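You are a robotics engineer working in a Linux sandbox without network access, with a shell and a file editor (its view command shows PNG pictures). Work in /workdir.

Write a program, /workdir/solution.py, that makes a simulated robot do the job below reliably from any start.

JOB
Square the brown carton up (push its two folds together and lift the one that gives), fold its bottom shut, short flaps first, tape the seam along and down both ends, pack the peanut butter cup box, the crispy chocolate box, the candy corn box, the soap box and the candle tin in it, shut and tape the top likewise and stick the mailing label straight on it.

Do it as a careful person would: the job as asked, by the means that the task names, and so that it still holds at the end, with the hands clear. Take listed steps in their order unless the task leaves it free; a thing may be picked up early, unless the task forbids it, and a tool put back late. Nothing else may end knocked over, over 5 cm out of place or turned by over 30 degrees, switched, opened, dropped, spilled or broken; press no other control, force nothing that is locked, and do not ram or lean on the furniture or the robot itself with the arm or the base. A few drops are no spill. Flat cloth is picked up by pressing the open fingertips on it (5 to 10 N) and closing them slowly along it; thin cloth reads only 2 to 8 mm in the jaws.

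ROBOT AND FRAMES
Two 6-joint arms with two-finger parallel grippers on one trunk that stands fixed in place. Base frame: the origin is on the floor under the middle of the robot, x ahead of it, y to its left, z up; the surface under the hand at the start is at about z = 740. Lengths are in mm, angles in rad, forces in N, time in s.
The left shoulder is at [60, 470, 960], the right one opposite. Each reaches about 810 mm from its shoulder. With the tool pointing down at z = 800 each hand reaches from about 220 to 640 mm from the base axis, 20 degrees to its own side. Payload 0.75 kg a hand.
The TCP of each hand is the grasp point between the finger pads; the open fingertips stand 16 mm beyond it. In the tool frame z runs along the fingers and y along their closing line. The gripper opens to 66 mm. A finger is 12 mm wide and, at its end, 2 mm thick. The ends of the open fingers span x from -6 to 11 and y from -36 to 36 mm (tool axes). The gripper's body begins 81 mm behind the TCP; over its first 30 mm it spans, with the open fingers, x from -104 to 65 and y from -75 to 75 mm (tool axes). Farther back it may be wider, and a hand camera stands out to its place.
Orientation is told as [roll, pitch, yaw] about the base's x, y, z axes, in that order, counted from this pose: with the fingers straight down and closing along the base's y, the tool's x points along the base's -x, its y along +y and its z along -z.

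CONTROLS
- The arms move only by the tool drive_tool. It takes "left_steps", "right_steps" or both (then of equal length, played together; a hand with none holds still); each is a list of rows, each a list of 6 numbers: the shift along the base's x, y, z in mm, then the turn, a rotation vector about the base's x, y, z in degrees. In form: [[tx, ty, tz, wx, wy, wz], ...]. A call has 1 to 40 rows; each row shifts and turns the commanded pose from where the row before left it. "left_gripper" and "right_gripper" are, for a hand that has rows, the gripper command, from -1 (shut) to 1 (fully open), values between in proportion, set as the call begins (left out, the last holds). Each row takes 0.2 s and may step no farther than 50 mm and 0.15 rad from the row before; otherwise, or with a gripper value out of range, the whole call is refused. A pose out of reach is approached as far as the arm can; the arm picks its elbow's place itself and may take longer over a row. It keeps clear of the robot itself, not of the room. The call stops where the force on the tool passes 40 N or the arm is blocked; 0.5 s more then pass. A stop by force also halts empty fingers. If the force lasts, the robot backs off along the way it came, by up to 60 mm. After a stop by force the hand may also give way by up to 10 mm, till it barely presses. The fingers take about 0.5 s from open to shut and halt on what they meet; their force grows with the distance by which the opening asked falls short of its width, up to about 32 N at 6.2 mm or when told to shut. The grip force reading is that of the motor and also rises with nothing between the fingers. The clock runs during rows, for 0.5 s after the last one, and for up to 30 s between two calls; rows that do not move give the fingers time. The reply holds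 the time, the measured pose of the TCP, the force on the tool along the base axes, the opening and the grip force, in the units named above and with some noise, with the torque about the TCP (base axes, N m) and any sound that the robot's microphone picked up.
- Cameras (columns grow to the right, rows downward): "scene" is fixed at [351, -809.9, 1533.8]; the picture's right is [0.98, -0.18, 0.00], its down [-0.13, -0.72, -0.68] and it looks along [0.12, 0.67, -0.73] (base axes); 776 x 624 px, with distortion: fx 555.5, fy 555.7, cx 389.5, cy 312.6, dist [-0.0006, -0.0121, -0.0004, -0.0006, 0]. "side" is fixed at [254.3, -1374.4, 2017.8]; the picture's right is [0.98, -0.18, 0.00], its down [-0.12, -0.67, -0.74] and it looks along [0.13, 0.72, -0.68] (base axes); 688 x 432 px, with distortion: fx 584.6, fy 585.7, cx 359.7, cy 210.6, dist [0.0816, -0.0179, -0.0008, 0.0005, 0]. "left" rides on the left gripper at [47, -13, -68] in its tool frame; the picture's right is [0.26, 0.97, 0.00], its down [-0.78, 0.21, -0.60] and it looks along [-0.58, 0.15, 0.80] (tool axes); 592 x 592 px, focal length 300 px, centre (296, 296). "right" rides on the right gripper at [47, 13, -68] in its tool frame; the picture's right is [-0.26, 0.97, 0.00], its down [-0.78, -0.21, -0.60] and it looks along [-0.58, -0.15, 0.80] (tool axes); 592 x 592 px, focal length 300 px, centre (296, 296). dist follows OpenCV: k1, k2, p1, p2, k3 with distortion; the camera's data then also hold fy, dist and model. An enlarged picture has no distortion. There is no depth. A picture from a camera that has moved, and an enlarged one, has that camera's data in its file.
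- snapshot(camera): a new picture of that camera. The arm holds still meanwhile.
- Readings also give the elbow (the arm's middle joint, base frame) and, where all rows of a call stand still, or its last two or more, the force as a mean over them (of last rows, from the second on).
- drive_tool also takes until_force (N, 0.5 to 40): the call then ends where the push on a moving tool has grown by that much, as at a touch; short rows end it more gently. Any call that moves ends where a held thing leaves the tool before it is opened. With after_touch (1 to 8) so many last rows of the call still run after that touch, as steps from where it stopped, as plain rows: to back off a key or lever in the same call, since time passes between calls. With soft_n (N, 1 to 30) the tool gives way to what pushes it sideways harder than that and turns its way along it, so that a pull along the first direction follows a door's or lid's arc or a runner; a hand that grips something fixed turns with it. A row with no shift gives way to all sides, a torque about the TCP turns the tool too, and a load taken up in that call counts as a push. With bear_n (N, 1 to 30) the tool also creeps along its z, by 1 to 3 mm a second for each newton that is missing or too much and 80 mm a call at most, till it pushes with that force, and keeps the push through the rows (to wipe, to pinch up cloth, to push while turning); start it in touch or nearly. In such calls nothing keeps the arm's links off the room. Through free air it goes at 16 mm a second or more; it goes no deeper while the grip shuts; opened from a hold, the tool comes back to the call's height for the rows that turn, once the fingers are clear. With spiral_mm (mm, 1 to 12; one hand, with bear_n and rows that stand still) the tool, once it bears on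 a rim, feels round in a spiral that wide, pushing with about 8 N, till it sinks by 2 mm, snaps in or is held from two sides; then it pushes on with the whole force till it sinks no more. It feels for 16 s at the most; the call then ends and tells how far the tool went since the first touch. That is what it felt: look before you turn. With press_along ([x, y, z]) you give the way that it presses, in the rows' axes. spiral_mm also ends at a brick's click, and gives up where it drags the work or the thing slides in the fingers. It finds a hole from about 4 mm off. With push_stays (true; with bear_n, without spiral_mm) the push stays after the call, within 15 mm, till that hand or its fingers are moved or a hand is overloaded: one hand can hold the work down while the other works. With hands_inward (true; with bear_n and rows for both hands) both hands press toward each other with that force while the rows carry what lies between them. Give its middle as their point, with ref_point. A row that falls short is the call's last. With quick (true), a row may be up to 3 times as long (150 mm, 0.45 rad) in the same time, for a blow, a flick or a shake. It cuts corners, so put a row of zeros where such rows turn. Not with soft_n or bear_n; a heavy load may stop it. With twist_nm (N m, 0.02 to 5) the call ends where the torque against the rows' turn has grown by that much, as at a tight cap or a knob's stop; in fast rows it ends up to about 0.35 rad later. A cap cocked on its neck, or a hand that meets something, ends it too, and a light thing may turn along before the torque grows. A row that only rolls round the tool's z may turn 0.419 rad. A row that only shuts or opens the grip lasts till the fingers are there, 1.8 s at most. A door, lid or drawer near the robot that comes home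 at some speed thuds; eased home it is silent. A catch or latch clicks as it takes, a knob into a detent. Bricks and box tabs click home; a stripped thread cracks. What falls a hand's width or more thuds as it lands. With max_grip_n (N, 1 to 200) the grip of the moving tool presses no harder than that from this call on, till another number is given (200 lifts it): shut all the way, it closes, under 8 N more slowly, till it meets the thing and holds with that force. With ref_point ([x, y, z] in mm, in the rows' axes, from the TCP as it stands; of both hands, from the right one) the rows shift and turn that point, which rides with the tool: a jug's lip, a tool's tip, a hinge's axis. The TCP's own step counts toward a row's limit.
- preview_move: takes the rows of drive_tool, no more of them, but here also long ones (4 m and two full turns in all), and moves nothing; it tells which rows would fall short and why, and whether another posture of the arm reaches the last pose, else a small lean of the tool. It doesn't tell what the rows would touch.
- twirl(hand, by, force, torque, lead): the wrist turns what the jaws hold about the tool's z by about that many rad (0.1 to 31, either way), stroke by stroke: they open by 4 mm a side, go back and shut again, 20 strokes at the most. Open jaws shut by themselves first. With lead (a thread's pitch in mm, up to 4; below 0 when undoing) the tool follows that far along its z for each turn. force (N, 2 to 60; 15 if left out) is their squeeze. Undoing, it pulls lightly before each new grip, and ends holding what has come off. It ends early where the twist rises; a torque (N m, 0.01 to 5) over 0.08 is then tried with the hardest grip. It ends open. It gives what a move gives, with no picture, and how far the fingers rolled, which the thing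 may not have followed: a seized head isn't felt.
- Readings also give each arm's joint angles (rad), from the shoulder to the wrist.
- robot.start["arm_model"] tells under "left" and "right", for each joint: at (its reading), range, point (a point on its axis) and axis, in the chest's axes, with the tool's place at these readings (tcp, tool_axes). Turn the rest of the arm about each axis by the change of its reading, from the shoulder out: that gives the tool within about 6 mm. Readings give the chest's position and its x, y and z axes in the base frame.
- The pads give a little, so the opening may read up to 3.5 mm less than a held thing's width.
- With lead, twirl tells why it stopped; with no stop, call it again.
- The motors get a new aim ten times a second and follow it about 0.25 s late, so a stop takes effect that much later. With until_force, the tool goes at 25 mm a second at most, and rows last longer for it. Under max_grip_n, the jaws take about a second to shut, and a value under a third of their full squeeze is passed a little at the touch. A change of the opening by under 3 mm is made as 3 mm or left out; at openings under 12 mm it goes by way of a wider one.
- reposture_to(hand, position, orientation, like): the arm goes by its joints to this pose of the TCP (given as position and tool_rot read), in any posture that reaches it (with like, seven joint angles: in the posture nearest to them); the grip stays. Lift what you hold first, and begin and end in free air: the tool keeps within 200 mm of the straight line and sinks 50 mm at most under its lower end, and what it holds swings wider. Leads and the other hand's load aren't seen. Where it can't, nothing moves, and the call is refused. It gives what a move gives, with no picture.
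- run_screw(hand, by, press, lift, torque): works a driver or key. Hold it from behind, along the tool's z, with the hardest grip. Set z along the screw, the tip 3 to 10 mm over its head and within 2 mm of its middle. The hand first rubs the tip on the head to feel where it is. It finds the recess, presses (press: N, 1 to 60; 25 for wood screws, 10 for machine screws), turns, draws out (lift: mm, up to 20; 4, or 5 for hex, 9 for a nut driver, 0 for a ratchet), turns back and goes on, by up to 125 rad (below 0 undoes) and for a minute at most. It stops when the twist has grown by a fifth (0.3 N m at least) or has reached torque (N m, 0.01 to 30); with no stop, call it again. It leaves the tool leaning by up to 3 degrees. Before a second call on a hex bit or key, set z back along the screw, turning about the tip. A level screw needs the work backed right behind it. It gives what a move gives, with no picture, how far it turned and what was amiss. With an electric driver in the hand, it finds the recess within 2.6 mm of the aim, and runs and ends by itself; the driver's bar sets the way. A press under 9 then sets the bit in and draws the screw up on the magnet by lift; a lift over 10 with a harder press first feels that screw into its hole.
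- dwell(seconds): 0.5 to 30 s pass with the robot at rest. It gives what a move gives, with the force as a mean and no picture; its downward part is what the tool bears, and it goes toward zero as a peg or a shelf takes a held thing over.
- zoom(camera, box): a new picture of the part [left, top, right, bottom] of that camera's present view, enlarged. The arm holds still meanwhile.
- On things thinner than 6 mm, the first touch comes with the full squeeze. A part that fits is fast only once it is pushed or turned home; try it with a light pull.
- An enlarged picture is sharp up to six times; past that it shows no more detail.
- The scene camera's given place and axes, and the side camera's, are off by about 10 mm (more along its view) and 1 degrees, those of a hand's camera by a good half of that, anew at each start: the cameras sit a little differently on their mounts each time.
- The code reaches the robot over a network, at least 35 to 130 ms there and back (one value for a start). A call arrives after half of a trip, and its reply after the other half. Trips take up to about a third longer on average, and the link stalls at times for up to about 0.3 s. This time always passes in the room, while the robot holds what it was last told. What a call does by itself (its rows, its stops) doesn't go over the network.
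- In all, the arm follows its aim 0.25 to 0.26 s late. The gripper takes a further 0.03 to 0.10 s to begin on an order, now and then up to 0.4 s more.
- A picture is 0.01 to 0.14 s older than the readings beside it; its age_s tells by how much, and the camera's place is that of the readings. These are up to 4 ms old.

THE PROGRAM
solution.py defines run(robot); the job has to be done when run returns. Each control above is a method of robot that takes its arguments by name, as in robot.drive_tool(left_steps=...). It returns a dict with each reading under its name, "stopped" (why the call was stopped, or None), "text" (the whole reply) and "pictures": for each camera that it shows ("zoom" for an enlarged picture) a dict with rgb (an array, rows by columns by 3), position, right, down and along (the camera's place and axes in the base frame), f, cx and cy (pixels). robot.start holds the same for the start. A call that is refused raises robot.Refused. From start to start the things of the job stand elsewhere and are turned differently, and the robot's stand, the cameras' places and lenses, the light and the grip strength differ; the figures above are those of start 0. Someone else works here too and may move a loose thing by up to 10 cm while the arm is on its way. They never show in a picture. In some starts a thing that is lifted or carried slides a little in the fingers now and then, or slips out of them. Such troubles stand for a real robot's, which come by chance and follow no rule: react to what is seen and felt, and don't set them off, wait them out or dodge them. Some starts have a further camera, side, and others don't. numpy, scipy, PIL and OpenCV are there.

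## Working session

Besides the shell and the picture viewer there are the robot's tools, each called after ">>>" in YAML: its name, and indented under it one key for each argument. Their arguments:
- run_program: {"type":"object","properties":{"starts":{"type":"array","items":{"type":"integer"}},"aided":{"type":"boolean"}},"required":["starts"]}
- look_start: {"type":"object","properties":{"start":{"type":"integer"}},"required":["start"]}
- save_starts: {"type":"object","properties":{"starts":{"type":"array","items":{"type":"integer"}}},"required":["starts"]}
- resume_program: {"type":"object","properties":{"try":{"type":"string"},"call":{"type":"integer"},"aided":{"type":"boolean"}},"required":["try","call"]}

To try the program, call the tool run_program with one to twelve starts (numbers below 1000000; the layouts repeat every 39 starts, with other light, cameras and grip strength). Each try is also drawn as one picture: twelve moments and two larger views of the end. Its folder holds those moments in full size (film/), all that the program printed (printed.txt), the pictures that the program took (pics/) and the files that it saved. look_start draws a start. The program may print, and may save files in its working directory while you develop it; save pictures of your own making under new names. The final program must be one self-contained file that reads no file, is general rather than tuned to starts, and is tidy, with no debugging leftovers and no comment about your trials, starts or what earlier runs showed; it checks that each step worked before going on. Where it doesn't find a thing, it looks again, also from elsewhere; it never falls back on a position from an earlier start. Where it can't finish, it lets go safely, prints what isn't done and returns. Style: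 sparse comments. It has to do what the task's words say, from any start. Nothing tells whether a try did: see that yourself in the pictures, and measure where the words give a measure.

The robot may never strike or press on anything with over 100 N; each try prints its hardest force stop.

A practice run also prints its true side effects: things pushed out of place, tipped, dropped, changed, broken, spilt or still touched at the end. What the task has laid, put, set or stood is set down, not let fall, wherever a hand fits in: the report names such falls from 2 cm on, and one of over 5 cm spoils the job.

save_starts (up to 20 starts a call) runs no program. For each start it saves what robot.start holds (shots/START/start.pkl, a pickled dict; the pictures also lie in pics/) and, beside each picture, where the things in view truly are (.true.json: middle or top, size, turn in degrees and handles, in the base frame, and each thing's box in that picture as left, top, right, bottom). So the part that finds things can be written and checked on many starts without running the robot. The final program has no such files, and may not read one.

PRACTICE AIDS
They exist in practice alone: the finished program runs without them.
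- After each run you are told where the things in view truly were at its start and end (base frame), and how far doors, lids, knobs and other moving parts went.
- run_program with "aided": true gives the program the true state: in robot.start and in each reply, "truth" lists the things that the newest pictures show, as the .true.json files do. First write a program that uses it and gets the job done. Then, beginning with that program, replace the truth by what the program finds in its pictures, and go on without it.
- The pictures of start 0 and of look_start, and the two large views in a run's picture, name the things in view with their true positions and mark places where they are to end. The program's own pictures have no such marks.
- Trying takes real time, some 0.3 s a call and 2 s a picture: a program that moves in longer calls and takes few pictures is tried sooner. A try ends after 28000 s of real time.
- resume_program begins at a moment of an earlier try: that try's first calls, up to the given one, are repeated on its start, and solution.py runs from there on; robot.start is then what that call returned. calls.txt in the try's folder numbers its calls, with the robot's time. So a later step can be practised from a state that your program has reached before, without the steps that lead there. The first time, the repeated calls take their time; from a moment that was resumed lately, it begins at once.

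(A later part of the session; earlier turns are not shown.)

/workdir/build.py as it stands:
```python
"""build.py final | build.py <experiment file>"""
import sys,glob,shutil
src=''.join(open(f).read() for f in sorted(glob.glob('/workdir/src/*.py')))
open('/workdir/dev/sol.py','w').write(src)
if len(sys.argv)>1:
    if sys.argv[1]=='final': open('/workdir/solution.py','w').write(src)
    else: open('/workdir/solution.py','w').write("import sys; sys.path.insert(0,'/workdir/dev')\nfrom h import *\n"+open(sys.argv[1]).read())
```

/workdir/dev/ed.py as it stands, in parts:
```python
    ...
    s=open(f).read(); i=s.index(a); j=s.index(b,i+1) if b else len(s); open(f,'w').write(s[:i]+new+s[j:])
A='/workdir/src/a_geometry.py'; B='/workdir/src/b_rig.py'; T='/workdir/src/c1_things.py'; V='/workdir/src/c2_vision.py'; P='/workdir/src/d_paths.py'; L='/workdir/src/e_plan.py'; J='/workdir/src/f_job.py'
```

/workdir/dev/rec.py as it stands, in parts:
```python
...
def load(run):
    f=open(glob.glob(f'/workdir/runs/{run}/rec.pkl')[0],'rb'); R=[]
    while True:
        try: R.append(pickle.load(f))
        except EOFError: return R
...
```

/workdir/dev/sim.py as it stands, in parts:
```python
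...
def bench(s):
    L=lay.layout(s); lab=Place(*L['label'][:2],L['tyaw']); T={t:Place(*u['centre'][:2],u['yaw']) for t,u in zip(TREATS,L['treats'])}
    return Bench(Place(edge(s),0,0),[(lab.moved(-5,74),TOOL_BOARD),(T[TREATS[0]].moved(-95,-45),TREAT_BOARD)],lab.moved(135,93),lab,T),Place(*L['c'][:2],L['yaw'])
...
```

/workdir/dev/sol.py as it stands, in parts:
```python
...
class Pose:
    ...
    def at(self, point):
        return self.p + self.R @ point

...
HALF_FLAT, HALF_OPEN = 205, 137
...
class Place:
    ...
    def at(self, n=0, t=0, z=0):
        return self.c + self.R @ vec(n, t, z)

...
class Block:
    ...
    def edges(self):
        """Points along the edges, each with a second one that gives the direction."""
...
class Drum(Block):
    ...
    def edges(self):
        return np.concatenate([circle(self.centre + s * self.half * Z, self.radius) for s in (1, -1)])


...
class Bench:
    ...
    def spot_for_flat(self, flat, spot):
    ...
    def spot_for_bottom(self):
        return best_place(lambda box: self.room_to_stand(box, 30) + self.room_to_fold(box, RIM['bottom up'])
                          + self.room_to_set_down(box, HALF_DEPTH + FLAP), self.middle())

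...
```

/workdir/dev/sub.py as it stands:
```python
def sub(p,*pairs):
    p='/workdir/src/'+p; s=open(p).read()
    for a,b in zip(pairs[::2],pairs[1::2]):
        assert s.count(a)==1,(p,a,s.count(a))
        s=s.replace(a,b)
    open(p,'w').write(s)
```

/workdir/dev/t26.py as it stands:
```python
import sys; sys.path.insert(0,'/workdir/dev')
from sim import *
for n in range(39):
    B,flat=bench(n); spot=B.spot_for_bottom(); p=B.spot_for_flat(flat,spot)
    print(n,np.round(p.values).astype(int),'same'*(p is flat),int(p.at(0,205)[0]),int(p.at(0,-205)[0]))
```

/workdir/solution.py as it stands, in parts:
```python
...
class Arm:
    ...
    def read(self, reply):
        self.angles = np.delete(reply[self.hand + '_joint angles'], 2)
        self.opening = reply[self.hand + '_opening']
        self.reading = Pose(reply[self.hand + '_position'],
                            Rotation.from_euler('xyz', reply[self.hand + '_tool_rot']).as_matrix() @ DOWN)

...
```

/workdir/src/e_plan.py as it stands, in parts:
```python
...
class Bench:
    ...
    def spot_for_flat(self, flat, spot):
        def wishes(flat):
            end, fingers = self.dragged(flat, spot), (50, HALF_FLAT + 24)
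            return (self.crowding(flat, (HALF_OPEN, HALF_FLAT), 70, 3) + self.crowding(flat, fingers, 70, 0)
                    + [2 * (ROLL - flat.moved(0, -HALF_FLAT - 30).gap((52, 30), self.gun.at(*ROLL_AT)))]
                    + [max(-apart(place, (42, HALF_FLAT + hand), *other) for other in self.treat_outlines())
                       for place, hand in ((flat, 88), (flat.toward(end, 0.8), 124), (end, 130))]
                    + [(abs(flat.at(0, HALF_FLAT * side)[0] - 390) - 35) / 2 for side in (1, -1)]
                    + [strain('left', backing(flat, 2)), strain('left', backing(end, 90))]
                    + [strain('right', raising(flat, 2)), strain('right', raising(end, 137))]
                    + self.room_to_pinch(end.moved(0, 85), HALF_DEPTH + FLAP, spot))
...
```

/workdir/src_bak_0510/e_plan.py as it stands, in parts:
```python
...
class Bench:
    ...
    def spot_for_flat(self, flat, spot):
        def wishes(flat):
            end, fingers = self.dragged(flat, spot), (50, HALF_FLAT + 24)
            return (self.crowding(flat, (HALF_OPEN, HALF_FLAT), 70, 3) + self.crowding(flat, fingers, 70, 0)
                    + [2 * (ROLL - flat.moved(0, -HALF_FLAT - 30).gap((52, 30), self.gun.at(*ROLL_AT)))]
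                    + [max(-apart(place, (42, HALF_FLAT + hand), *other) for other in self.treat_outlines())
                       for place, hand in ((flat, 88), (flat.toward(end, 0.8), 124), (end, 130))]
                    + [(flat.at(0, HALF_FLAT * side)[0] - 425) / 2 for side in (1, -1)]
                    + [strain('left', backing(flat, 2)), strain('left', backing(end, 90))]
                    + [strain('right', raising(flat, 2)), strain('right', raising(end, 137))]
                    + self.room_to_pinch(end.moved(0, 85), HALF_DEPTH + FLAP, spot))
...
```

```bash
cd /workdir && cat src/f_job.py
```

```text
# ---------------------------------------------------------------- the job

class Job(Rig):
    def __init__(self, robot):
        super().__init__(robot)
        self.carton = self.expected = Carton(None, 'flat', 2, flap_angles(0, 0))
        self.bench = self.spot = self.gun_home = self.grasp = self.snug = self.held = self.fingers = self.wood = None
        self.attempt, self.lean, self.kinds, self.finished = 0, 0, (), set()

    # ------------------------------------------------------------ looking and moving about

    @property
    def box(self):
        return self.carton.place

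    @property
    def rim(self):
        return RIM[self.carton.shape]

    def snapshot(self, hand):
        return View(self.arms[hand], self.call('snapshot', camera=hand)['pictures'][hand])

    def look(self, hands=HANDS):
        return [self.snapshot(h).prepare(self.fingers[h], self.wood[h]) for h in hands]

    def clear_height(self):
        return max(850, *(HEIGHT[carton.shape] + (-5 if min(carton.angles.values()) > 40 else 25)
                          for carton in (self.carton, self.expected)))

    def approach(self, poses, **options):
        self.swing({h: raised(h, pose, self.clear_height()) for h, pose in poses.items()}, **options)
        self.move(poses, speed=22)
        self.settle(poses)

    def rise(self, hands=HANDS):
        for h in hands:
            self.arms[h].trim = ZERO
        self.move({h: raised(h, self.arms[h].goal, self.clear_height()) for h in hands})

    def withdraw(self, hand):
        free = Pose(self.arms[hand].goal.p + 12 * Z, self.arms[hand].goal.R)
        self.move({hand: [free, free.back(50)]}, speed=15)
        self.swing({hand: raised(hand, station(hand, 0), self.clear_height())})

    def expect(self, **changes):
        self.expected = self.carton._replace(**changes)

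    def expect_flaps(self, kind, left, right):
        self.expect(angles={**self.carton.angles, (kind, 'left'): left, (kind, 'right'): right})
        self.kinds = (kind,)

    def inspect(self):
        """Both hands go to where they see the carton, and it is found anew."""
        self.rise()
        views, top = [], max(HEIGHT[self.carton.shape], HEIGHT[self.expected.shape])
        for turn in (0, 22, -18):
            self.swing(by_hand(lambda h: lookout(h, self.expected.place, top, turn)), left_gripper=1, right_gripper=1)
            for h, arm in self.arms.items():
                if arm.adrift or arm.skew > 1.8:
                    self.reposture(h, arm.goal)
            views += self.look()
            carton = carton_in(views, self.expected, self.carton, self.kinds)
            if carton:
                self.carton, self.expected, self.kinds = carton, carton, ()
                return views
        raise Trouble('the carton is not to be seen')

    def seek(self, hand, name, model, place, turn, heading):
        """Looks for a thing that may have been moved, from up to three sides."""
        views, target = [], place.world(model.top)
        for side in (0, 35, -35):
            pose = watching(hand, target, heading + side, 110, target[2] + max(240, model.length))
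            self.swing({hand: raised(hand, pose, 850)}, **{hand + '_gripper': 1})
            views += self.look([hand])
            with contextlib.suppress(Trouble):
                return found(views, model, place, 130, turn, name, 0.5)
        return found(views, model, place, 260, turn, name)

    def survey(self):
        """Calibrates the arms by their own pictures, and finds all things."""
        views = []
        for h in HANDS:
            self.reposture(h, station(h, 0))
        for index in range(len(STATIONS)):
            self.swing(by_hand(lambda h: station(h, index, self.attempt)), left_gripper=1, right_gripper=1)
            views += [self.snapshot(h) for h in HANDS]
        own = by_hand(lambda h: [view for view in views if view.hand == h])
        self.fingers = by_hand(lambda h: fingers_in(own[h]))
        true = calibrated(views, self.fingers, by_hand(Calibration))
        self.wood = by_hand(lambda h: wood_in(own[h], self.fingers[h]))
        things = things_in([view.prepare(self.fingers[view.hand], self.wood[view.hand]) for view in views])
        for h, calibration in calibrated(views, self.fingers, true, things.values()).items():
            self.arms[h].recalibrate(calibration)
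        places = {name: search(views, model, place, 8, 2, 1) for name, (model, place) in things.items()}
        self.bench = Bench(table_edge_in(views, places['carton']),
                           [(places['tool board'], TOOL_BOARD), (places['treat board'], TREAT_BOARD)],
                           places['tape gun'], places['label'], {treat: places[treat.name] for treat in TREATS})
        self.carton = self.expected = self.carton._replace(place=places['carton'])
        self.gun_home, self.spot = self.bench.gun, self.bench.spot_for_bottom()
        self.inspect()

    # ------------------------------------------------------------ squaring and turning

    def slide_flat(self, spot):
        flat = self.box
        self.approach(by_hand(lambda h: on_flat(h, flat, 14)))
        self.expect(place=spot)
        self.move(by_hand(lambda h: on_flat(h, flat, 0, 6)), speed=6)
        self.move(both(lambda h, s: on_flat(h, flat.toward(spot, s), 0, 6), (0.5, 1)), speed=6, turn=1.5)
        self.move(by_hand(lambda h: on_flat(h, spot, 20)), speed=10)
        self.inspect()

    def square_up(self):
        """Pushes the folds together, lifts the right one, and shears the walls past square so that they stay."""
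        lying = self.carton.shape == 'flat'
        for _ in range(2 * lying):
            spot = self.bench.spot_for_flat(self.box, self.spot)
            if not spot.near(self.box, 5, 2):
                self.slide_flat(spot)
        first = self.carton.slant
        flat = self.box.moved(0, 85 * cos(first) - 85)
        end = self.bench.dragged(flat, self.spot) if first < 60 else flat
        heights = {'left': 0, 'right': (0.5, 2, -1, 3.5, -2.5)[self.attempt % 5] if lying else -4}

        def pose(h, angle, gap=0, above=0, force=1):
            place = flat.toward(end, np.interp(angle, [max(first, 31), max(first, 76) + 1], [0, 1]))
            return (backing if h == 'left' else raising)(place, angle, gap, above + heights[h], force)
        for treat in self.bench.grazed([pose('left', angle) for angle in steps(first, 90, 2)]):
            self.seek_treat(treat)
            self.pick(treat)
            self.put_down()
            self.rise()
        self.push_folds(pose, first, lying)
        if lying:
            self.lift_fold(pose, first)
            left = self.arms['left']
            heights['left'], left.trim = -left.error[2], left.trim * (1, 1, 0)
        self.expect(place=end.moved(0, 70), shape='tube', slant=92)
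        if first < 31:
            self.move(both(pose, steps(max(first, 22), 31, 3)))
            self.settle(['left'], 1.2, Z)
        self.move(both(pose, steps(max(first, 31), 90, 3)))
        self.move({'left': [pose('left', 90, *way, 0) for way in ((25, 10), (90, 90), (150, 190))]})
        self.move({'right': [pose('right', angle) for angle in steps(90, 137, 4)]})
        self.wait(8)
        self.move({'right': [pose('right', angle, force=angle / 50 - 1.8) for angle in steps(135, 105, 6)]
                   + [pose('right', 100, 10, 50, 0)]})
        self.inspect()

    def closing(self):
        """How much nearer to each other than asked the hands are, along the carton."""
        return (self.arms['left'].error - self.arms['right'].error) @ self.box.t

    def push_folds(self, pose, first, lying):
        self.approach(by_hand(lambda h: pose(h, first, 9, 14, 0)), left_gripper=-1, right_gripper=1)
        self.move(by_hand(lambda h: pose(h, first, 6, 0, 0)), speed=4)
        self.settle(HANDS * lying, 1.2)
        self.move(by_hand(lambda h: pose(h, first, force=0.3)), speed=3)
        if abs(self.closing()) > 13:
            self.move(by_hand(lambda h: pose(h, first, 15, 8, 0)), speed=6)
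            raise Trouble('a finger has slipped over its fold')
        self.move(by_hand(lambda h: pose(h, first)))

    def lift_fold(self, pose, first):
        before = self.closing()
        self.move(both(pose, steps(first, 22, 2)))
        if not -4.5 < self.closing() - before < 12:
            self.move(both(lambda h, angle: pose(h, angle, force=0.3), steps(22, first, 3)))
            self.move(by_hand(lambda h: pose(h, first, 15, 8, 0)), speed=6)
            raise Trouble('the fold does not give')

    def bear(self, loads):
        for arm in self.arms.values():
            arm.loads = loads

    def tip_up(self):
        """Takes the lying carton by its near short flaps and stands it on its far end."""
        box, spot, tube = self.box, self.spot, self.carton.shape == 'tube'
        depth = HALF_DEPTH + (FLAP if tube else SKIN)
        style = pinch_style(spot, depth)
        self.approach(by_hand(lambda h: pinching(h, box, depth, style, out=62)))
        self.move(both(lambda h, out: pinching(h, box, depth, style, out=out), (16, 0)), speed=12, turn=4)
        self.grip(HANDS, 0, 4, max_grip_n=200)
        self.expect(place=spot, shape='bottom up' if tube else 'upright')
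        self.bear([(-Z, TIP)])
        self.move(both(lambda h, angle: pinching(h, box.toward(spot, angle / 90), depth, style, angle, 18),
                       steps(0, 90, 6)), speed=14, turn=4)
        self.bear([])
        self.move(by_hand(lambda h: pinching(h, spot, depth, style, 90, -1)), speed=4)
        self.grip(HANDS, 66, 3)
        top = HEIGHT[self.expected.shape]
        self.move(by_hand(lambda h: raised(h, pinching(h, spot, depth, style, 90, out=25), top - 15)))
        self.inspect()

    def twist(self, spot, distance, turn):
        """Turns the standing carton on the table, by two of its corners, till it is that near the spot."""
        for _ in range(3):
            box, rim = self.box, self.rim
            if box.near(spot, distance, turn):
                return
            self.approach(by_hand(lambda h: caging(h, box, rim, 22, 10)))
            self.expect(place=spot)
            beyond = spot.moved(turn=np.clip(spot.yaw - box.yaw, -3, 3))
            self.move(by_hand(lambda h: caging(h, box, rim)), speed=8)
            self.move(both(lambda h, share: caging(h, box.toward(beyond, share), rim), steps(0, 1, 0.1)[1:]),
                      speed=10, turn=3)
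            self.move(by_hand(lambda h: caging(h, beyond, rim, 25, 10)), speed=12)
            self.inspect()

    def tip_over(self):
        """Clamps the carton between the hands and lays it on a long side; again if it has slid."""
        self.twist(self.bench.spot_for_bottom(), 25, 12)
        self.spot = self.bench.spot_for_packing()
        spot = self.bench.spot_for_lying(self.spot)
        self.carry_to_lie(spot, 0)
        if self.carton.shape == 'on its side' and not self.box.near(spot, 40, 12):
            self.carry_to_lie(spot, 90)

    def carry_to_lie(self, spot, first):
        box, force = self.box, 9

        def carrying(h, share):
            return clamping(h, box.toward(spot, share), first + (90 - first) * share, 18, force=force)
        self.approach(by_hand(lambda h: clamping(h, box, first, out=25)), left_gripper=0.33, right_gripper=0.33)
        self.move(by_hand(lambda h: [clamping(h, box, first, out=3), clamping(h, box, first, force=force)]), speed=6)
        self.expect(place=spot, shape='on its side', slant=92, angles=flap_angles(0, 0))
        self.bear([(-Z, TIP)])
        self.move(both(carrying, steps(0, 1, 0.07)), speed=10, turn=4)
        self.bear([])
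        self.move(by_hand(lambda h: clamping(h, spot, 90, force=force)), speed=4)
        self.move(both(lambda h, out: clamping(h, spot, 90, out / 3, out), (3, 30)), speed=8)
        self.inspect()

    # ------------------------------------------------------------ folding

    def fold_short_flaps(self):
        """A flap stays down only when it has been bent well past level for a while; over the treats it cannot be."""
        self.twist(self.spot, 40, 20)
        box, rim = self.box, self.rim
        first = by_hand(lambda h: min(self.carton.angles['short', h], 85))
        depths = {'left': 100 if self.carton.shape == 'upright' else 150, 'right': 150}

        def pose(h, share, out=0):
            return on_short_flap(h, box, rim, first[h] + (depths[h] - first[h]) * share, out)
        self.approach(by_hand(lambda h: pose(h, 0, 22)))
        self.expect_flaps('short', *(0.61 * depths[h] for h in HANDS))
        self.move(both(pose, steps(0, 1, 0.05)), speed=10)
        self.wait(10)
        self.move(both(lambda h, share: on_short_flap(h, box, rim, depths[h] * share, 6), steps(1, 0.55, 0.1)))
        self.inspect()

    def fold_long_flaps(self):
        box, rim = self.box, self.rim
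        first = by_hand(lambda h: min(self.carton.angles['long', h], 60))

        def pose(h, share, out=0):
            return on_long_flap(h, box, rim, first[h] + (90 - first[h]) * share, out)
        self.approach(by_hand(lambda h: pose(h, 0, 28)), left_gripper=-1, right_gripper=-1)
        self.expect_flaps('long', 53, 53)
        self.move(both(pose, steps(0, 1, 0.08)), speed=10)
        self.hold_long_flaps(0)

    def fold_long_flaps_over_contents(self):
        """The short flap over the treats springs back, so it is held till the near long flap lies over it."""
        box, rim, t = self.box, self.rim, 74

        def long(h, angle, **how):
            return on_long_flap(h, box, rim, angle, t=t, **how)

        def balance(angle):
            return flap_force(angle) * cos(angle)
        short, first = self.carton.angles['short', 'left'], by_hand(lambda h: min(self.carton.angles['long', h], 60))
        self.expect_flaps('long', 53, 53)
        self.expected.angles['short', 'left'] = 90
        angles = steps(first['right'], 90, 5)
        if first['right'] < 42:
            self.approach({'left': bracing(box, rim, short, 22), 'right': long('right', first['right'], out=28)},
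                          left_gripper=1, right_gripper=-1)
            down = [bracing(box, rim, angle) for angle in steps(short, 97, 8)]
            self.move({'left': down + [bracing(box, rim, 97, gap=1)]}, speed=8)
            self.move({'left': [bracing(box, rim, 97, gap=1, side=balance(angle)) for angle in angles],
                       'right': [long('right', angle) for angle in angles]}, speed=8)
            free = bracing(box, rim, 88, 4)
            self.move({'left': [free, free + 90 * box.t + 35 * Z], 'right': long('right', 90, press=4)}, speed=15)
            self.rise(['left'])
        else:
            self.approach({'right': long('right', first['right'], out=28)}, right_gripper=-1)
            self.move({'right': [long('right', angle, press=angle / 22) for angle in angles]}, speed=8)
        self.approach({'left': long('left', first['left'], out=28)}, left_gripper=-1)
        angles = steps(first['left'], 90, 5)
< truncated lines 293-360 >
...     way = [(t + 12 * np.sign(t), z + 18, np.interp(t, [-136, 136], [-10, 35]))]
            self.move({'right': grasp.rolling(self.box, *way[0])}, speed=6)
            self.withdraw('left')
            if t > -110:
                way += [(t + 20, top + 40, 25), (0, top + 50, 20), (-110, top + 50, 10)]
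            self.move({'right': [grasp.rolling(self.box, *point) for point in way]}, speed=20, turn=4)
        right.point = TIP
        self.swing({'right': plain.lying(home, 180 if seated else 260)}, 4, 40)
        self.move({'right': [plain.lying(home, above) for above in (180, 130, 85, 50)]}, speed=15)
        self.settle(['right'])
        self.move({'right': [plain.lying(home, above) for above in (25, 2)]}, speed=5)
        right.loads, self.grasp, self.bench.gun = [], None, home
        self.move({'right': right.goal})
        self.grip(['right'], 52, 4)
        self.move({'right': [plain.lying(home, above) for above in (30, 70, 120)]}, speed=15)

    def hold_gun(self, twist):
        right = self.arms['right']
        self.grasp = Grasp(self.grasp.pivot, self.grasp.slide, twist)
        right.point, right.loads = self.grasp.roller, self.grasp.loads

    def roll(self, points, force=ZERO, steer=()):
        """Rolls the gun through the points, the left hand pushing against it; the opening tells how far it twists."""
        left, right = self.arms.values()
        self.move({'left': Pose(left.goal.p, left.goal.R, left.goal.F * Z - 0.7 * force[1] * self.box.t),
                   'right': [self.grasp.rolling(self.box, *point, force) for point in points]}, speed=5, turn=1.6)
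        if right.error[2] > 14:
            raise Trouble('the roller has left its track')
        self.hold_gun(4.3 * np.clip(right.opening - self.snug, 0, 2.2) * np.sign(130 - points[-1][0]))
        self.correct('right', [self.box.n, *steer], 0.5)

    def lay(self, track, inward, force, steer=()):
        """The tape rips off the roll every 20 mm; where that is not heard, the gun goes on a little, harder."""
        ahead = vec(*cross(X, inward)[1:], 0)
        for *point, rips in track:
            for nudge in range(3):
                self.roll([point + 2 * nudge * ahead], (force + 1.3 * nudge) * inward, steer)
                if self.heard.count('rip') >= rips:
                    break

    def face_wall(self, point, side):
        t, z, lean = point[:3]
        self.move({'right': self.grasp.rolling(self.box, t + 11 * side, z, lean)}, speed=10, turn=3)
        self.settle(['right'], 3)

    def run_tape(self):
        box, rim, right = self.box, self.rim, self.arms['right']
        top = rim + SKIN
        first_end, seam, second_end = tape_track(top)
        self.swing({'right': self.grasp.rolling(box, -175, max(top - 30, 875), 0),
                    'left': watching('left', box.at(0, -130, top), box.yaw + 75, 290, top + 190)}, 4, 40)
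        views = self.look()
        self.grasp, self.snug = grasp_in(views, views[1].tool), right.opening
        self.hold_gun(0)
        self.approach({'left': straddling(box, rim, 56)})
        self.move({'left': straddling(box, rim, 0, 10)}, speed=7)
        self.expect_flaps('long', 90, 90)

        t, z, lean = first_end[0][:3]
        self.face_wall(first_end[0], -1)
        self.roll([(t - 3, z, lean)], steer=[Z])
        self.heard = ''
        self.lay(first_end, Y, 5, [Z])
        z = seam[0][1]
        self.hold_gun(0)
        self.roll([(-139, top - 6, -1), (-139, z + 12, 5)])
        self.roll([(-108, z + 10, 4)], steer=[box.t])
        right.trim, self.heard = right.trim * (1, 1, 0), ''
        self.lay(seam[:3], -Z, 9)
        if 'rip' not in self.heard:
            raise Trouble('no tape comes off the roll')
        self.withdraw('left')
        self.lay(seam[3:], -Z, 9)
        self.roll([(116, z + 8, 36), (148, z + 8, 36)])

        t, z, lean = second_end[0][:3]
        self.face_wall(second_end[0], 1)
        self.approach({'left': steadying(box, rim, 14)})
        self.move({'left': steadying(box, rim, 0, 10)}, speed=6)
        self.roll([(t + 3, z, lean)], steer=[Z])
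        self.heard = ''
        self.lay(second_end[:1], -Y, 5, [Z])
        self.roll([(t + 9, z, lean), (t + 7, *second_end[1][1:3])])
        self.lay(second_end[1:], -Y, 5, [Z])
        self.heard = ''
        for lean in (36, 32, 28):
            if 'snap' not in self.heard:
                self.roll([(t, top - 43, lean)], -5 * Y, [Z])

    def tape(self):
        self.twist(self.bench.spot_for_taping(self.box, self.rim), 12, 3)
        self.take_gun()
        self.run_tape()
        self.return_gun()
        views, top = self.inspect(), self.rim + SKIN
        self.swing(by_hand(lambda h: facing_end(h, self.box, top)))
        if bare_spots(views + self.look(), self.box, top) > (self.attempt > 1):
            raise Trouble('the tape does not cover the seam and both ends')
        self.carton.angles.update(flap_angles(92, 90))
        self.finished.add(self.carton.shape)

    # ------------------------------------------------------------ packing

    def seek_treat(self, treat):
        place = self.bench.treats[treat]
        model, heading = treat_model(treat, self.bench.level(place)), bearing(SHOULDER['left'] - place.at())
        self.bench.treats[treat] = self.seek('left', treat.name, model, place, treat_turn(treat), heading)

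    def pick(self, treat):
        """Comes down on the treat, looking once more from just above it."""
        left, treats = self.arms['left'], self.bench.treats
        for _ in range(4):
            place, level = treats[treat], self.bench.level(treats[treat])
            pose, self.lean = picking(treat, place, level)
            if norm((left.goal.p - pose.p)[:2]) > 20:
                self.move({'left': raised('left', left.goal, 860)})
                self.swing({'left': raised('left', pose, 860)})
            self.move({'left': pose + 42 * Z})
            self.settle(['left'])
            views = self.look(['left'])
            treats[treat] = found(views, treat_model(treat, level), place, 130, treat_turn(treat), treat.name)
            if norm(treats[treat].c - place.c) < 3 and abs(wrap(treats[treat].yaw - place.yaw, 180)) < 5:
                break
        self.move({'left': pose}, speed=8)
        if left.error[2] < -7:
            raise Trouble(f'a finger has landed on the {treat.name}')
        self.grip(['left'], 0, 3, max_grip_n=18)
        self.held = treat
        self.check_held()
        self.move({'left': pose + 55 * Z}, speed=12)
        self.check_held()

    def check_held(self):
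        if not -5 < self.arms['left'].opening - self.held.width < 3:
            raise Trouble(f'the {self.held.name} is not in the hand')

    def put_down(self):
        """Sets the treat that is held down on a free spot near the left shoulder."""
        treat, lean = self.held, self.lean
        spot = self.bench.spot_for_treat(treat, lean, room_needed(self.carton))
        R = self.arms['left'].goal.R @ leaning(0, lean).T if lean == treat.lean else spot.R
        pose = holding(treat, spot.at(z=self.bench.level(spot)), rot(Z, spot.yaw + 180 * (R[:, 0] @ spot.n < 0)), lean)
        self.move({'left': [raised('left', pose + 55 * Z, self.arms['left'].tip[2]), pose + 12 * Z]}, speed=18)
        self.settle(['left'])
        self.move({'left': pose + -Z}, speed=4)
        self.held, self.bench.treats[treat] = None, spot
        self.grip(['left'], 66, 3)
        self.move({'left': pose + 70 * Z})

    def pack(self, treat):
        self.seek_treat(treat)
        for _ in range(3):
            self.pick(treat)
            if self.lean == treat.lean:
                return self.stow(treat)
            self.put_down()

    def stow(self, treat):
        box, floor, entry = self.box, TABLE + 7.5 + treat.base, 42 + treat.offset
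        self.move({'left': raised('left', self.arms['left'].goal, 975)})
        self.swing({'left': stowing(treat, box, entry, 942)})
        self.settle(['left'])
        self.check_held()
        self.move({'left': stowing(treat, box, entry if treat.offset else treat.t, floor + 40)}, speed=20)
        self.move({'left': stowing(treat, box, treat.t - 8, floor + 8)}, speed=10)
        self.settle(['left'])
        self.move({'left': stowing(treat, box, treat.t, floor - 1)}, speed=4)
        self.check_held()
        self.held = None
        self.grip(['left'], treat.width + 9, 3)
        self.move({'left': stowing(treat, box, treat.t, floor + 25)}, speed=8)
        self.move({'left': stowing(treat, box, entry if treat.offset else treat.t, floor + 60)}, left_gripper=1)
        views = self.look(['left'])
        self.move({'left': stowing(treat, box, entry, 938)})
        bed = box.moved(treat.n, treat.t, 90)
        found(views, treat_model(treat, floor), bed, 30, treat_turn(treat) / 3, treat.name, 0.25)
        del self.bench.treats[treat]
        self.finished.add(treat)
        self.inspect()

    # ------------------------------------------------------------ labelling

    @property
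    def label_spot(self):
        return self.box.moved(-40, 0, 90)

    def lay_label(self):
        top, spot, label = self.rim + SKIN, self.label_spot, self.bench.label
        label = self.bench.label = self.seek('right', 'label', label_model(), label, 40, label.yaw + 180)
        self.approach({'right': holding_label(label, LABEL_Z, 35)}, right_gripper=0.55)
        self.move({'right': holding_label(label, LABEL_Z, 0, -2)}, speed=8)
        self.settle(['right'], 1.5)
        self.grip(['right'], 0, 4, max_grip_n=200)
        peeling = [holding_label(label, LABEL_Z, *way) for way in ((-5, 20), (-14, 55), (-14, 115))]
        self.move({'right': peeling}, speed=10)
        self.swing({'right': holding_label(spot, top, -24, 95), 'left': patting(spot, top, 90, 110)}, arch=50)
        self.move({'right': holding_label(spot, top, -24, 66)})
        self.settle(['right'], 1.5)
        views = self.look()
        hold = hold_in(views, views[1].tool)

        def laying(*ways):
            return {'right': [holding_label(spot, top, *way, hold) for way in ways]}
        self.move(laying((-24, 66)))
        self.settle(['right'], 1.5)
        self.move(laying((-24, 55), (-12, 35), (-4, 18), (0, 2)), speed=5)
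        self.finished.add('label laid')
        self.move({'left': patting(spot, top, 38, 15)}, left_gripper=0.3)
        self.pat(spot, 38)
        self.pat(spot, 0)
        self.grip(['right'], 16)
        self.move(laying((30, 0), (60, 10)), speed=6)
        self.move(laying((110, 90)))
        self.pat(spot, -38)

    def find_stuck_label(self):
        return found(self.inspect(), stuck_label_model(self.rim + SKIN), self.label_spot, 40, 30, 'label on the carton')

    def press_label(self):
        stuck = self.find_stuck_label()
        self.swing({'left': patting(stuck, self.rim + SKIN, 38, 50)}, left_gripper=0.3)
        for along in (38, 0, -38):
            self.pat(stuck, along)
        crooked = abs(wrap(self.find_stuck_label().yaw - self.box.yaw, 90))
        print(f'The label is {crooked:.1f} degrees off straight.')
        self.finished.add('label')

    def pat(self, spot, along):
        top = self.rim + SKIN
        self.move({'left': [raised('left', self.arms['left'].goal, top + 20), patting(spot, top, along, 20)]}, speed=12)
        self.move({'left': patting(spot, top, along, 0, 6)}, speed=7)

    # ------------------------------------------------------------ the steps

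    def let_go(self):
        """Puts down what the hands hold, and takes them clear of the carton."""
        left, right = self.arms.values()
        if self.grasp and right.opening > 17:
            self.return_gun()
        if self.held and abs(left.opening - self.held.width) < 5:
            self.rise(['left'])
            self.put_down()
        if self.grasp:
            self.bench.gun = Place(*right.tip[:2], self.gun_home.yaw).moved(100)
        if self.held:
            self.bench.treats[self.held] = Place(*left.tip[:2], 0)
        self.grasp = self.held = None
        for arm in self.arms.values():
            arm.loads, arm.point, arm.trim = [], TIP, ZERO
        self.move(by_hand(lambda h: self.arms[h].goal.back(0)))
        self.grip(HANDS, 66, 3)
        self.move(by_hand(lambda h: self.arms[h].goal.back(25) + 10 * Z), speed=8)
        self.rise()

    def goals(self):
        """What is to be done, in its order; whether it is done; and the action that does it."""
        stage, angles = SHAPES.index(self.carton.shape), self.carton.angles

        def folded(shape, kind, left, right):
            bent = angles[kind, 'left'] > left and angles[kind, 'right'] > right
            return stage > SHAPES.index(shape) or self.carton.shape == shape and bent
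        return [('find the things', self.bench is not None, self.survey),
                ('square the carton up', self.carton.slant > 80, self.square_up),
                ('stand it bottom up', stage >= 2, self.tip_up),
                ("fold the bottom's short flaps", folded('bottom up', 'short', 87, 87), self.fold_short_flaps),
                ("fold the bottom's long flaps", folded('bottom up', 'long', 42, 42), self.fold_long_flaps),
                ('tape the bottom', 'bottom up' in self.finished, self.tape),
                ('lay the carton on its side', stage >= 3, self.tip_over),
                ('stand it upright', stage == 4, self.tip_up),
                *[(f'pack the {t.name}', t in self.finished, functools.partial(self.pack, t)) for t in TREATS],
                ("fold the top's short flaps", folded('upright', 'short', 40, 87), self.fold_short_flaps),
                ("fold the top's long flaps", folded('upright', 'long', 42, 42), self.fold_long_flaps_over_contents),
                ('tape the top', 'upright' in self.finished, self.tape),
                ('lay the label on it', 'label laid' in self.finished, self.lay_label),
                ('press the label down', 'label' in self.finished, self.press_label)]

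    def recover(self):
        for _ in range(6):
            with contextlib.suppress(Trouble):
                self.let_go()
                if self.bench:
                    self.inspect()
                return True
        return False

    def work_on(self, name, action):
        """Tells whether the work can go on afterwards."""
        try:
            action()
        except Trouble as trouble:
            print(f'Trying to {name}: {trouble}')
            return self.recover()
        return True

    def work(self):
        tries = collections.Counter()
        while left := [(name, action) for name, done, action in self.goals() if not done]:
            name, action = left[0]
            self.attempt = tries[name]
            tries[name] += 1
            if self.attempt == 7 or not self.work_on(name, action):
                return [name for name, _ in left]


def run(robot):
    undone = Job(robot).work()
    print('Not done: ' + ', '.join(undone) + '.' if undone else 'The job is done.')
```

```bash
cd /workdir && cat > /tmp/e.py <<'EOF'
from sub import sub
sub('e_plan.py', """                    + [(abs(flat.at(0, HALF_FLAT * side)[0] - 390) - 35) / 2 for side in (1, -1)]
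""", """                    + [(flat.at(0, HALF_FLAT * side)[0] - 425) / 2 for side in (1, -1)]
                    + [(350 - flat.at(0, -HALF_FLAT)[0]) / 2]
""")
EOF
./py /tmp/e.py && python3 build.py && ./py dev/t26.py > /tmp/c.txt; diff /tmp/a.txt /tmp/c.txt; cat dev/sim.py | head -80
```

```text
35c35
< 34 [386  91  -7]  411 359
---
> 34 [385  90  -7]  411 359
"""kinematic + collision dry run of the job: sim.py [starts]"""
import sys,os; sys.path.insert(0,'/workdir/dev')
from sol import *
import sol, lay, inspect as insp
np.set_printoptions(precision=1, suppress=True, linewidth=220)
def bench(s):
    L=lay.layout(s); lab=Place(*L['label'][:2],L['tyaw']); T={t:Place(*u['centre'][:2],u['yaw']) for t,u in zip(TREATS,L['treats'])}
    return Bench(Place(edge(s),0,0),[(lab.moved(-5,74),TOOL_BOARD),(T[TREATS[0]].moved(-95,-45),TREAT_BOARD)],lab.moved(135,93),lab,T),Place(*L['c'][:2],L['yaw'])
def edge(s):
    import json; return json.load(open('/workdir/dev/edges.json'))[str(s)]
MARGIN=float(os.environ.get('MARGIN',3)); NEAR=['pean','cris','cand','soap','roll','feeder','handle']
def boxpts(lo,hi,n=(3,3,2)): return np.array(list(itertools.product(*[np.linspace(a,b,k) for a,b,k in zip(lo,hi,n)])))
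BODY=[((-34,-75,-105),(25,75,-79)),((-113,-25,-140),(-60,25,-92)),((25,-12,-96),(65,25,-73)),((-35,-35,-230),(35,35,-100))]
def handpts(o):
    f=[(x,s*(o/2+y),z) for s in(1,-1) for x,y,z in((-1,1.5,16),(9,1.5,16),(-14,12,-20),(17,12,-12),(-27,26,-55),(24,20,-38),(29,26,-52))]
    return np.vstack([f]+[boxpts(*b,(4,7,2) if i==0 else (3,2,3)) for i,b in enumerate(BODY)])
GUN=np.array([ROLL_AT+(54*cos(a),54*sin(a),z) for a in range(0,360,30) for z in(-27,27)]+[(x,y,z) for x in(-294,-230) for y in(23,43) for z in(-15,15)]+[(0,0,-25),(0,0,25),(-12,25,25),(-12,25,-25)])
def depth(P,lo,hi): return np.minimum(P-lo,np.array(hi)-P).min(1).max()
sol.carton_in=lambda v,e,b,k:e; sol.found=lambda v,m,g,*a:g; sol.grasp_in=lambda *a:Grasp(10,vec(5,0,4)); sol.hold_in=lambda *a:Pose(ON_LABEL.p-(8,6,0),ON_LABEL.R); sol.bare_spots=lambda *a:0; sol.print=lambda *a:0
class Mock:
    def __init__(s,n):
        import pickle; s.start=pickle.load(open(f'/workdir/shots/{n}/start.pkl','rb')); s.t=0; s.o=by_hand(lambda h:66); s.calls=0; s.pics=0
class Sim(Job):
    def __init__(s,n):
        s.n=n; super().__init__(Mock(n)); s.issues={}; s.B,s.flat=bench(n); s.target=None; s.notes=[]
    def where(s): return next(f'{f.function}@{f.lineno}' for f in insp.stack(0) if f.function in vars(Job) and f.function not in('approach','rise','roll','pat','look','lay','face_wall'))+':'+s.carton.shape[:3]
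    def issue(s,k,v):
        k=s.w+' '+k; s.issues[k]=max(s.issues.get(k,-1e9),v)
    def call(s,c,**k):
        s.robot.calls+=1; s.robot.t+=k.get('seconds',0); return dict(stopped=None)
    def look(s,hands=HANDS): s.robot.pics+=len(hands); return [type('V',(),dict(tool=None))]*2
    def reposture(s,h,goal,near=None): a=s.arms[h]; a.goal=goal; a.q=a.angles=inverse(h,goal,near); a.sent=a.command(goal,a.q); a.adrift=False
    def survey(s):
        for h in HANDS: s.reposture(h,station(h,0))
        for i in range(len(STATIONS)): s.swing(by_hand(lambda h:station(h,i,int(os.environ.get('ROUND',0)))))
        s.bench=s.B; s.carton=s.expected=s.carton._replace(place=s.flat); s.gun_home,s.spot=s.bench.gun,s.bench.spot_for_bottom(); s.inspect()
    def inspect(s):
        f=insp.stack(0)[1].function
        if f in('twist','slide_flat','tip_over','tip_up'): s.notes.append(f[:5]+str(s.expected.place))
        return Job.inspect(s)
    def pick(s,t): s.target=t; Job.pick(s,t)
    def grasp_fail(s): pass
    def work_on(s,n,a):
        if os.environ.get('BAD') and n=='tape the bottom' and not s.attempt:
            s.twist(s.bench.spot_for_taping(s.box,s.rim),12,3); s.take_gun(); top=s.rim+SKIN
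            s.swing({'right':s.grasp.rolling(s.box,-175,max(top-30,875),0),'left':watching('left',s.box.at(0,-130,top),s.box.yaw+75,290,top+190)},4,40)
            s.let_go(); s.inspect(); s.slide_gun_home(); return True
        a(); return True
    heard=property(lambda s:'snap'+'rip'*20,lambda s,v:None)
    def drive(s,paths,**k):
        s.w=s.where(); n=len(next(iter(paths.values()))); s.robot.t+=n*.2+.6; s.robot.calls+=1
        for h in paths:
            if h+'_gripper' in k:
                o=(k[h+'_gripper']+1)*33
                if o==0 and 'take_gun' in s.w: o=22
                if o==0 and 'pick' in s.w: o=s.target.width
                s.arms[h].opening=o
        for i in range(n):
            for h in paths:
                a=s.arms[h]; q0=a.q; sent=a.sent; g=paths[h][i]
                q=inverse(h,g,a.q); a.goal,a.q,a.angles=g,q,q
                if np.abs(q-q0).max()>.3: s.issue(h[0]+' jump',np.abs(q-q0).max())
                if joint_room(q)<.08: s.issue(h[0]+f' limit{np.argmin(np.minimum(q-LOWEST,HIGHEST-q))+1}',-joint_room(q))
                if q[4]<.15: s.issue(h[0]+' q5',-q[4])
                if stretch(h,g)>590: s.issue(h[0]+' reach',stretch(h,g))
                M=shoulder_moment(h,q,a.loads)
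                if M>1.51: s.issue(h[0]+' M',M*100)
            if s.bench is None: continue
            P={h:a.goal.p+handpts(a.opening)@a.goal.R.T for h,a in s.arms.items()}
            if s.grasp: g=s.arms['right'].goal; P['gun']=g.at(s.grasp.roller)+GUN@(g.R@s.grasp.R).T
            B=s.bench
            if 'label' in s.w and s.arms['right'].opening==0 and 'swing' in [f.function for f in insp.stack(0)[:6]]:
                g=s.arms['right'].goal@ON_LABEL.reverse; P['label']=np.array([g.at(vec(x,y,z)) for x in(0,57) for y in(-38,38) for z in(0,-20)])
                s.issue('label low',-P['label'][:,2].min())
            obs=[('platform',Place(0,0,0),(-300,-700,700),(178,700,832)),('feeder',B.label,(-33,-60,740),(85,60,821)),('card',B.edge,(480,-300,740),(670,400,760))]+[('card',B.edge,(480+.36*z,-300,740),(610,400,740+z)) for z in(70,140,200,265)]
            if not s.grasp: obs+=[('roll',B.gun,(-159,36,740),(-59,80,804)),('roll',B.gun,(-131,8,740),(-87,108,804)),('roll',B.gun,(-147,20,740),(-71,96,804)),('handle',B.gun,(-294,23,740),(-167,43,790))]
            obs+=[(t.name[:4],p,(-t.length/2,-t.width/2,740),(t.length/2,t.width/2,746+t.height)) for t,p in B.treats.items() if not(t is s.target and s.w[:4] in('pick','pack','put_','stow'))]
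            free=[f.function for f in insp.stack(0)[:6]]
            if 'swing' in free or s.w[:4] in('take','retu','reac','pick','put_','seek'):
                H=s.clear_height()-25; hf={'flat':(137,205),'tube':(137,124),'on its side':(137,124)}.get(s.carton.shape,FOOTPRINT)
```

```bash
cd /workdir && cat > /tmp/e.py <<'EOF'
import sys; sys.path.insert(0,'/workdir/dev')
import json
e=json.load(open('/workdir/dev/edges.json')); print(e); e['19']=200; json.dump(e,open('/workdir/dev/edges.json','w'))
from sim import *
B,flat=bench(19); spot=B.spot_for_bottom(); p=B.spot_for_flat(flat,spot); print(flat.values,p.values,p is flat, p.at(0,-205))
EOF
./py /tmp/e.py; ./py dev/sim.py 19 34 | cut -c1-600
```

```text
{'0': 250, '1': 250, '2': 300, '3': 250, '4': 200, '5': 200, '6': 300, '7': 250, '8': 200, '9': 300, '10': 250, '11': 250, '12': 200, '13': 250, '14': 250, '15': 250, '16': 250, '17': 200, '18': 250, '19': 250, '20': 250, '21': 200, '22': 200, '23': 250, '24': 250, '25': 250, '26': 200, '27': 250, '28': 200, '29': 250, '30': 250, '31': 250, '32': 200, '33': 200, '34': 250, '35': 300, '36': 200, '37': 200, '38': 250}
[328.6  26.6  -7. ] [392.5  37.5   5.3] False [ 411.6 -166.6    0. ]
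lay_label@1895:upr label low 2 19:-876 34:-878
pick@1823:upr l hits card 1 19:10
pick@1826:upr l hits card 1 19:10
pick@1829:upr l hits card 1 19:10
return_gun@1701:bot l hits carton 2 34:3.21 19:3.21
return_gun@1701:upr l hits carton 2 34:3.21 19:3.21
return_gun@1710:bot g table 2 34:19.6 19:19.6
return_gun@1710:upr g table 2 34:19.6 19:19.6
```

```bash
cd /workdir && awk 'length>120' src/*.py | wc -l; python3 build.py final && cp solution.py v/final_v5.py && python3 -c "import ast;ast.parse(open('solution.py').read())" && wc -l solution.py && grep -n "open(\|pickle\|import" solution.py; rm -rf src_bak_0630; cp -r src src_bak_0630; ls runs | sed 's/.*_start//' | sort -n | uniq | tr '\n' ' '
```

```text
0
2006 solution.py
2:import collections
3:import contextlib
4:import copy
5:import functools
6:import itertools
8:import cv2
9:import numpy as np
10:from scipy.optimize import least_squares, minimize
11:from scipy.spatial.transform import Rotation
0 3 5 6 8 10 13 16 18 20 22 24 35 40 41 43 46 48 49 52 53 57 58 63 67 68 75 82 87 94 117 118 119 120 122 123 124 125 126 127 128 129 130 131 132 133 134 135 136 137 138 139 140 141 142 143 144 145 146 147 148 149 150 151 152 153 154 155 156 157 158 159 160 161 162 163 164 165 166 167 168 198 
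```

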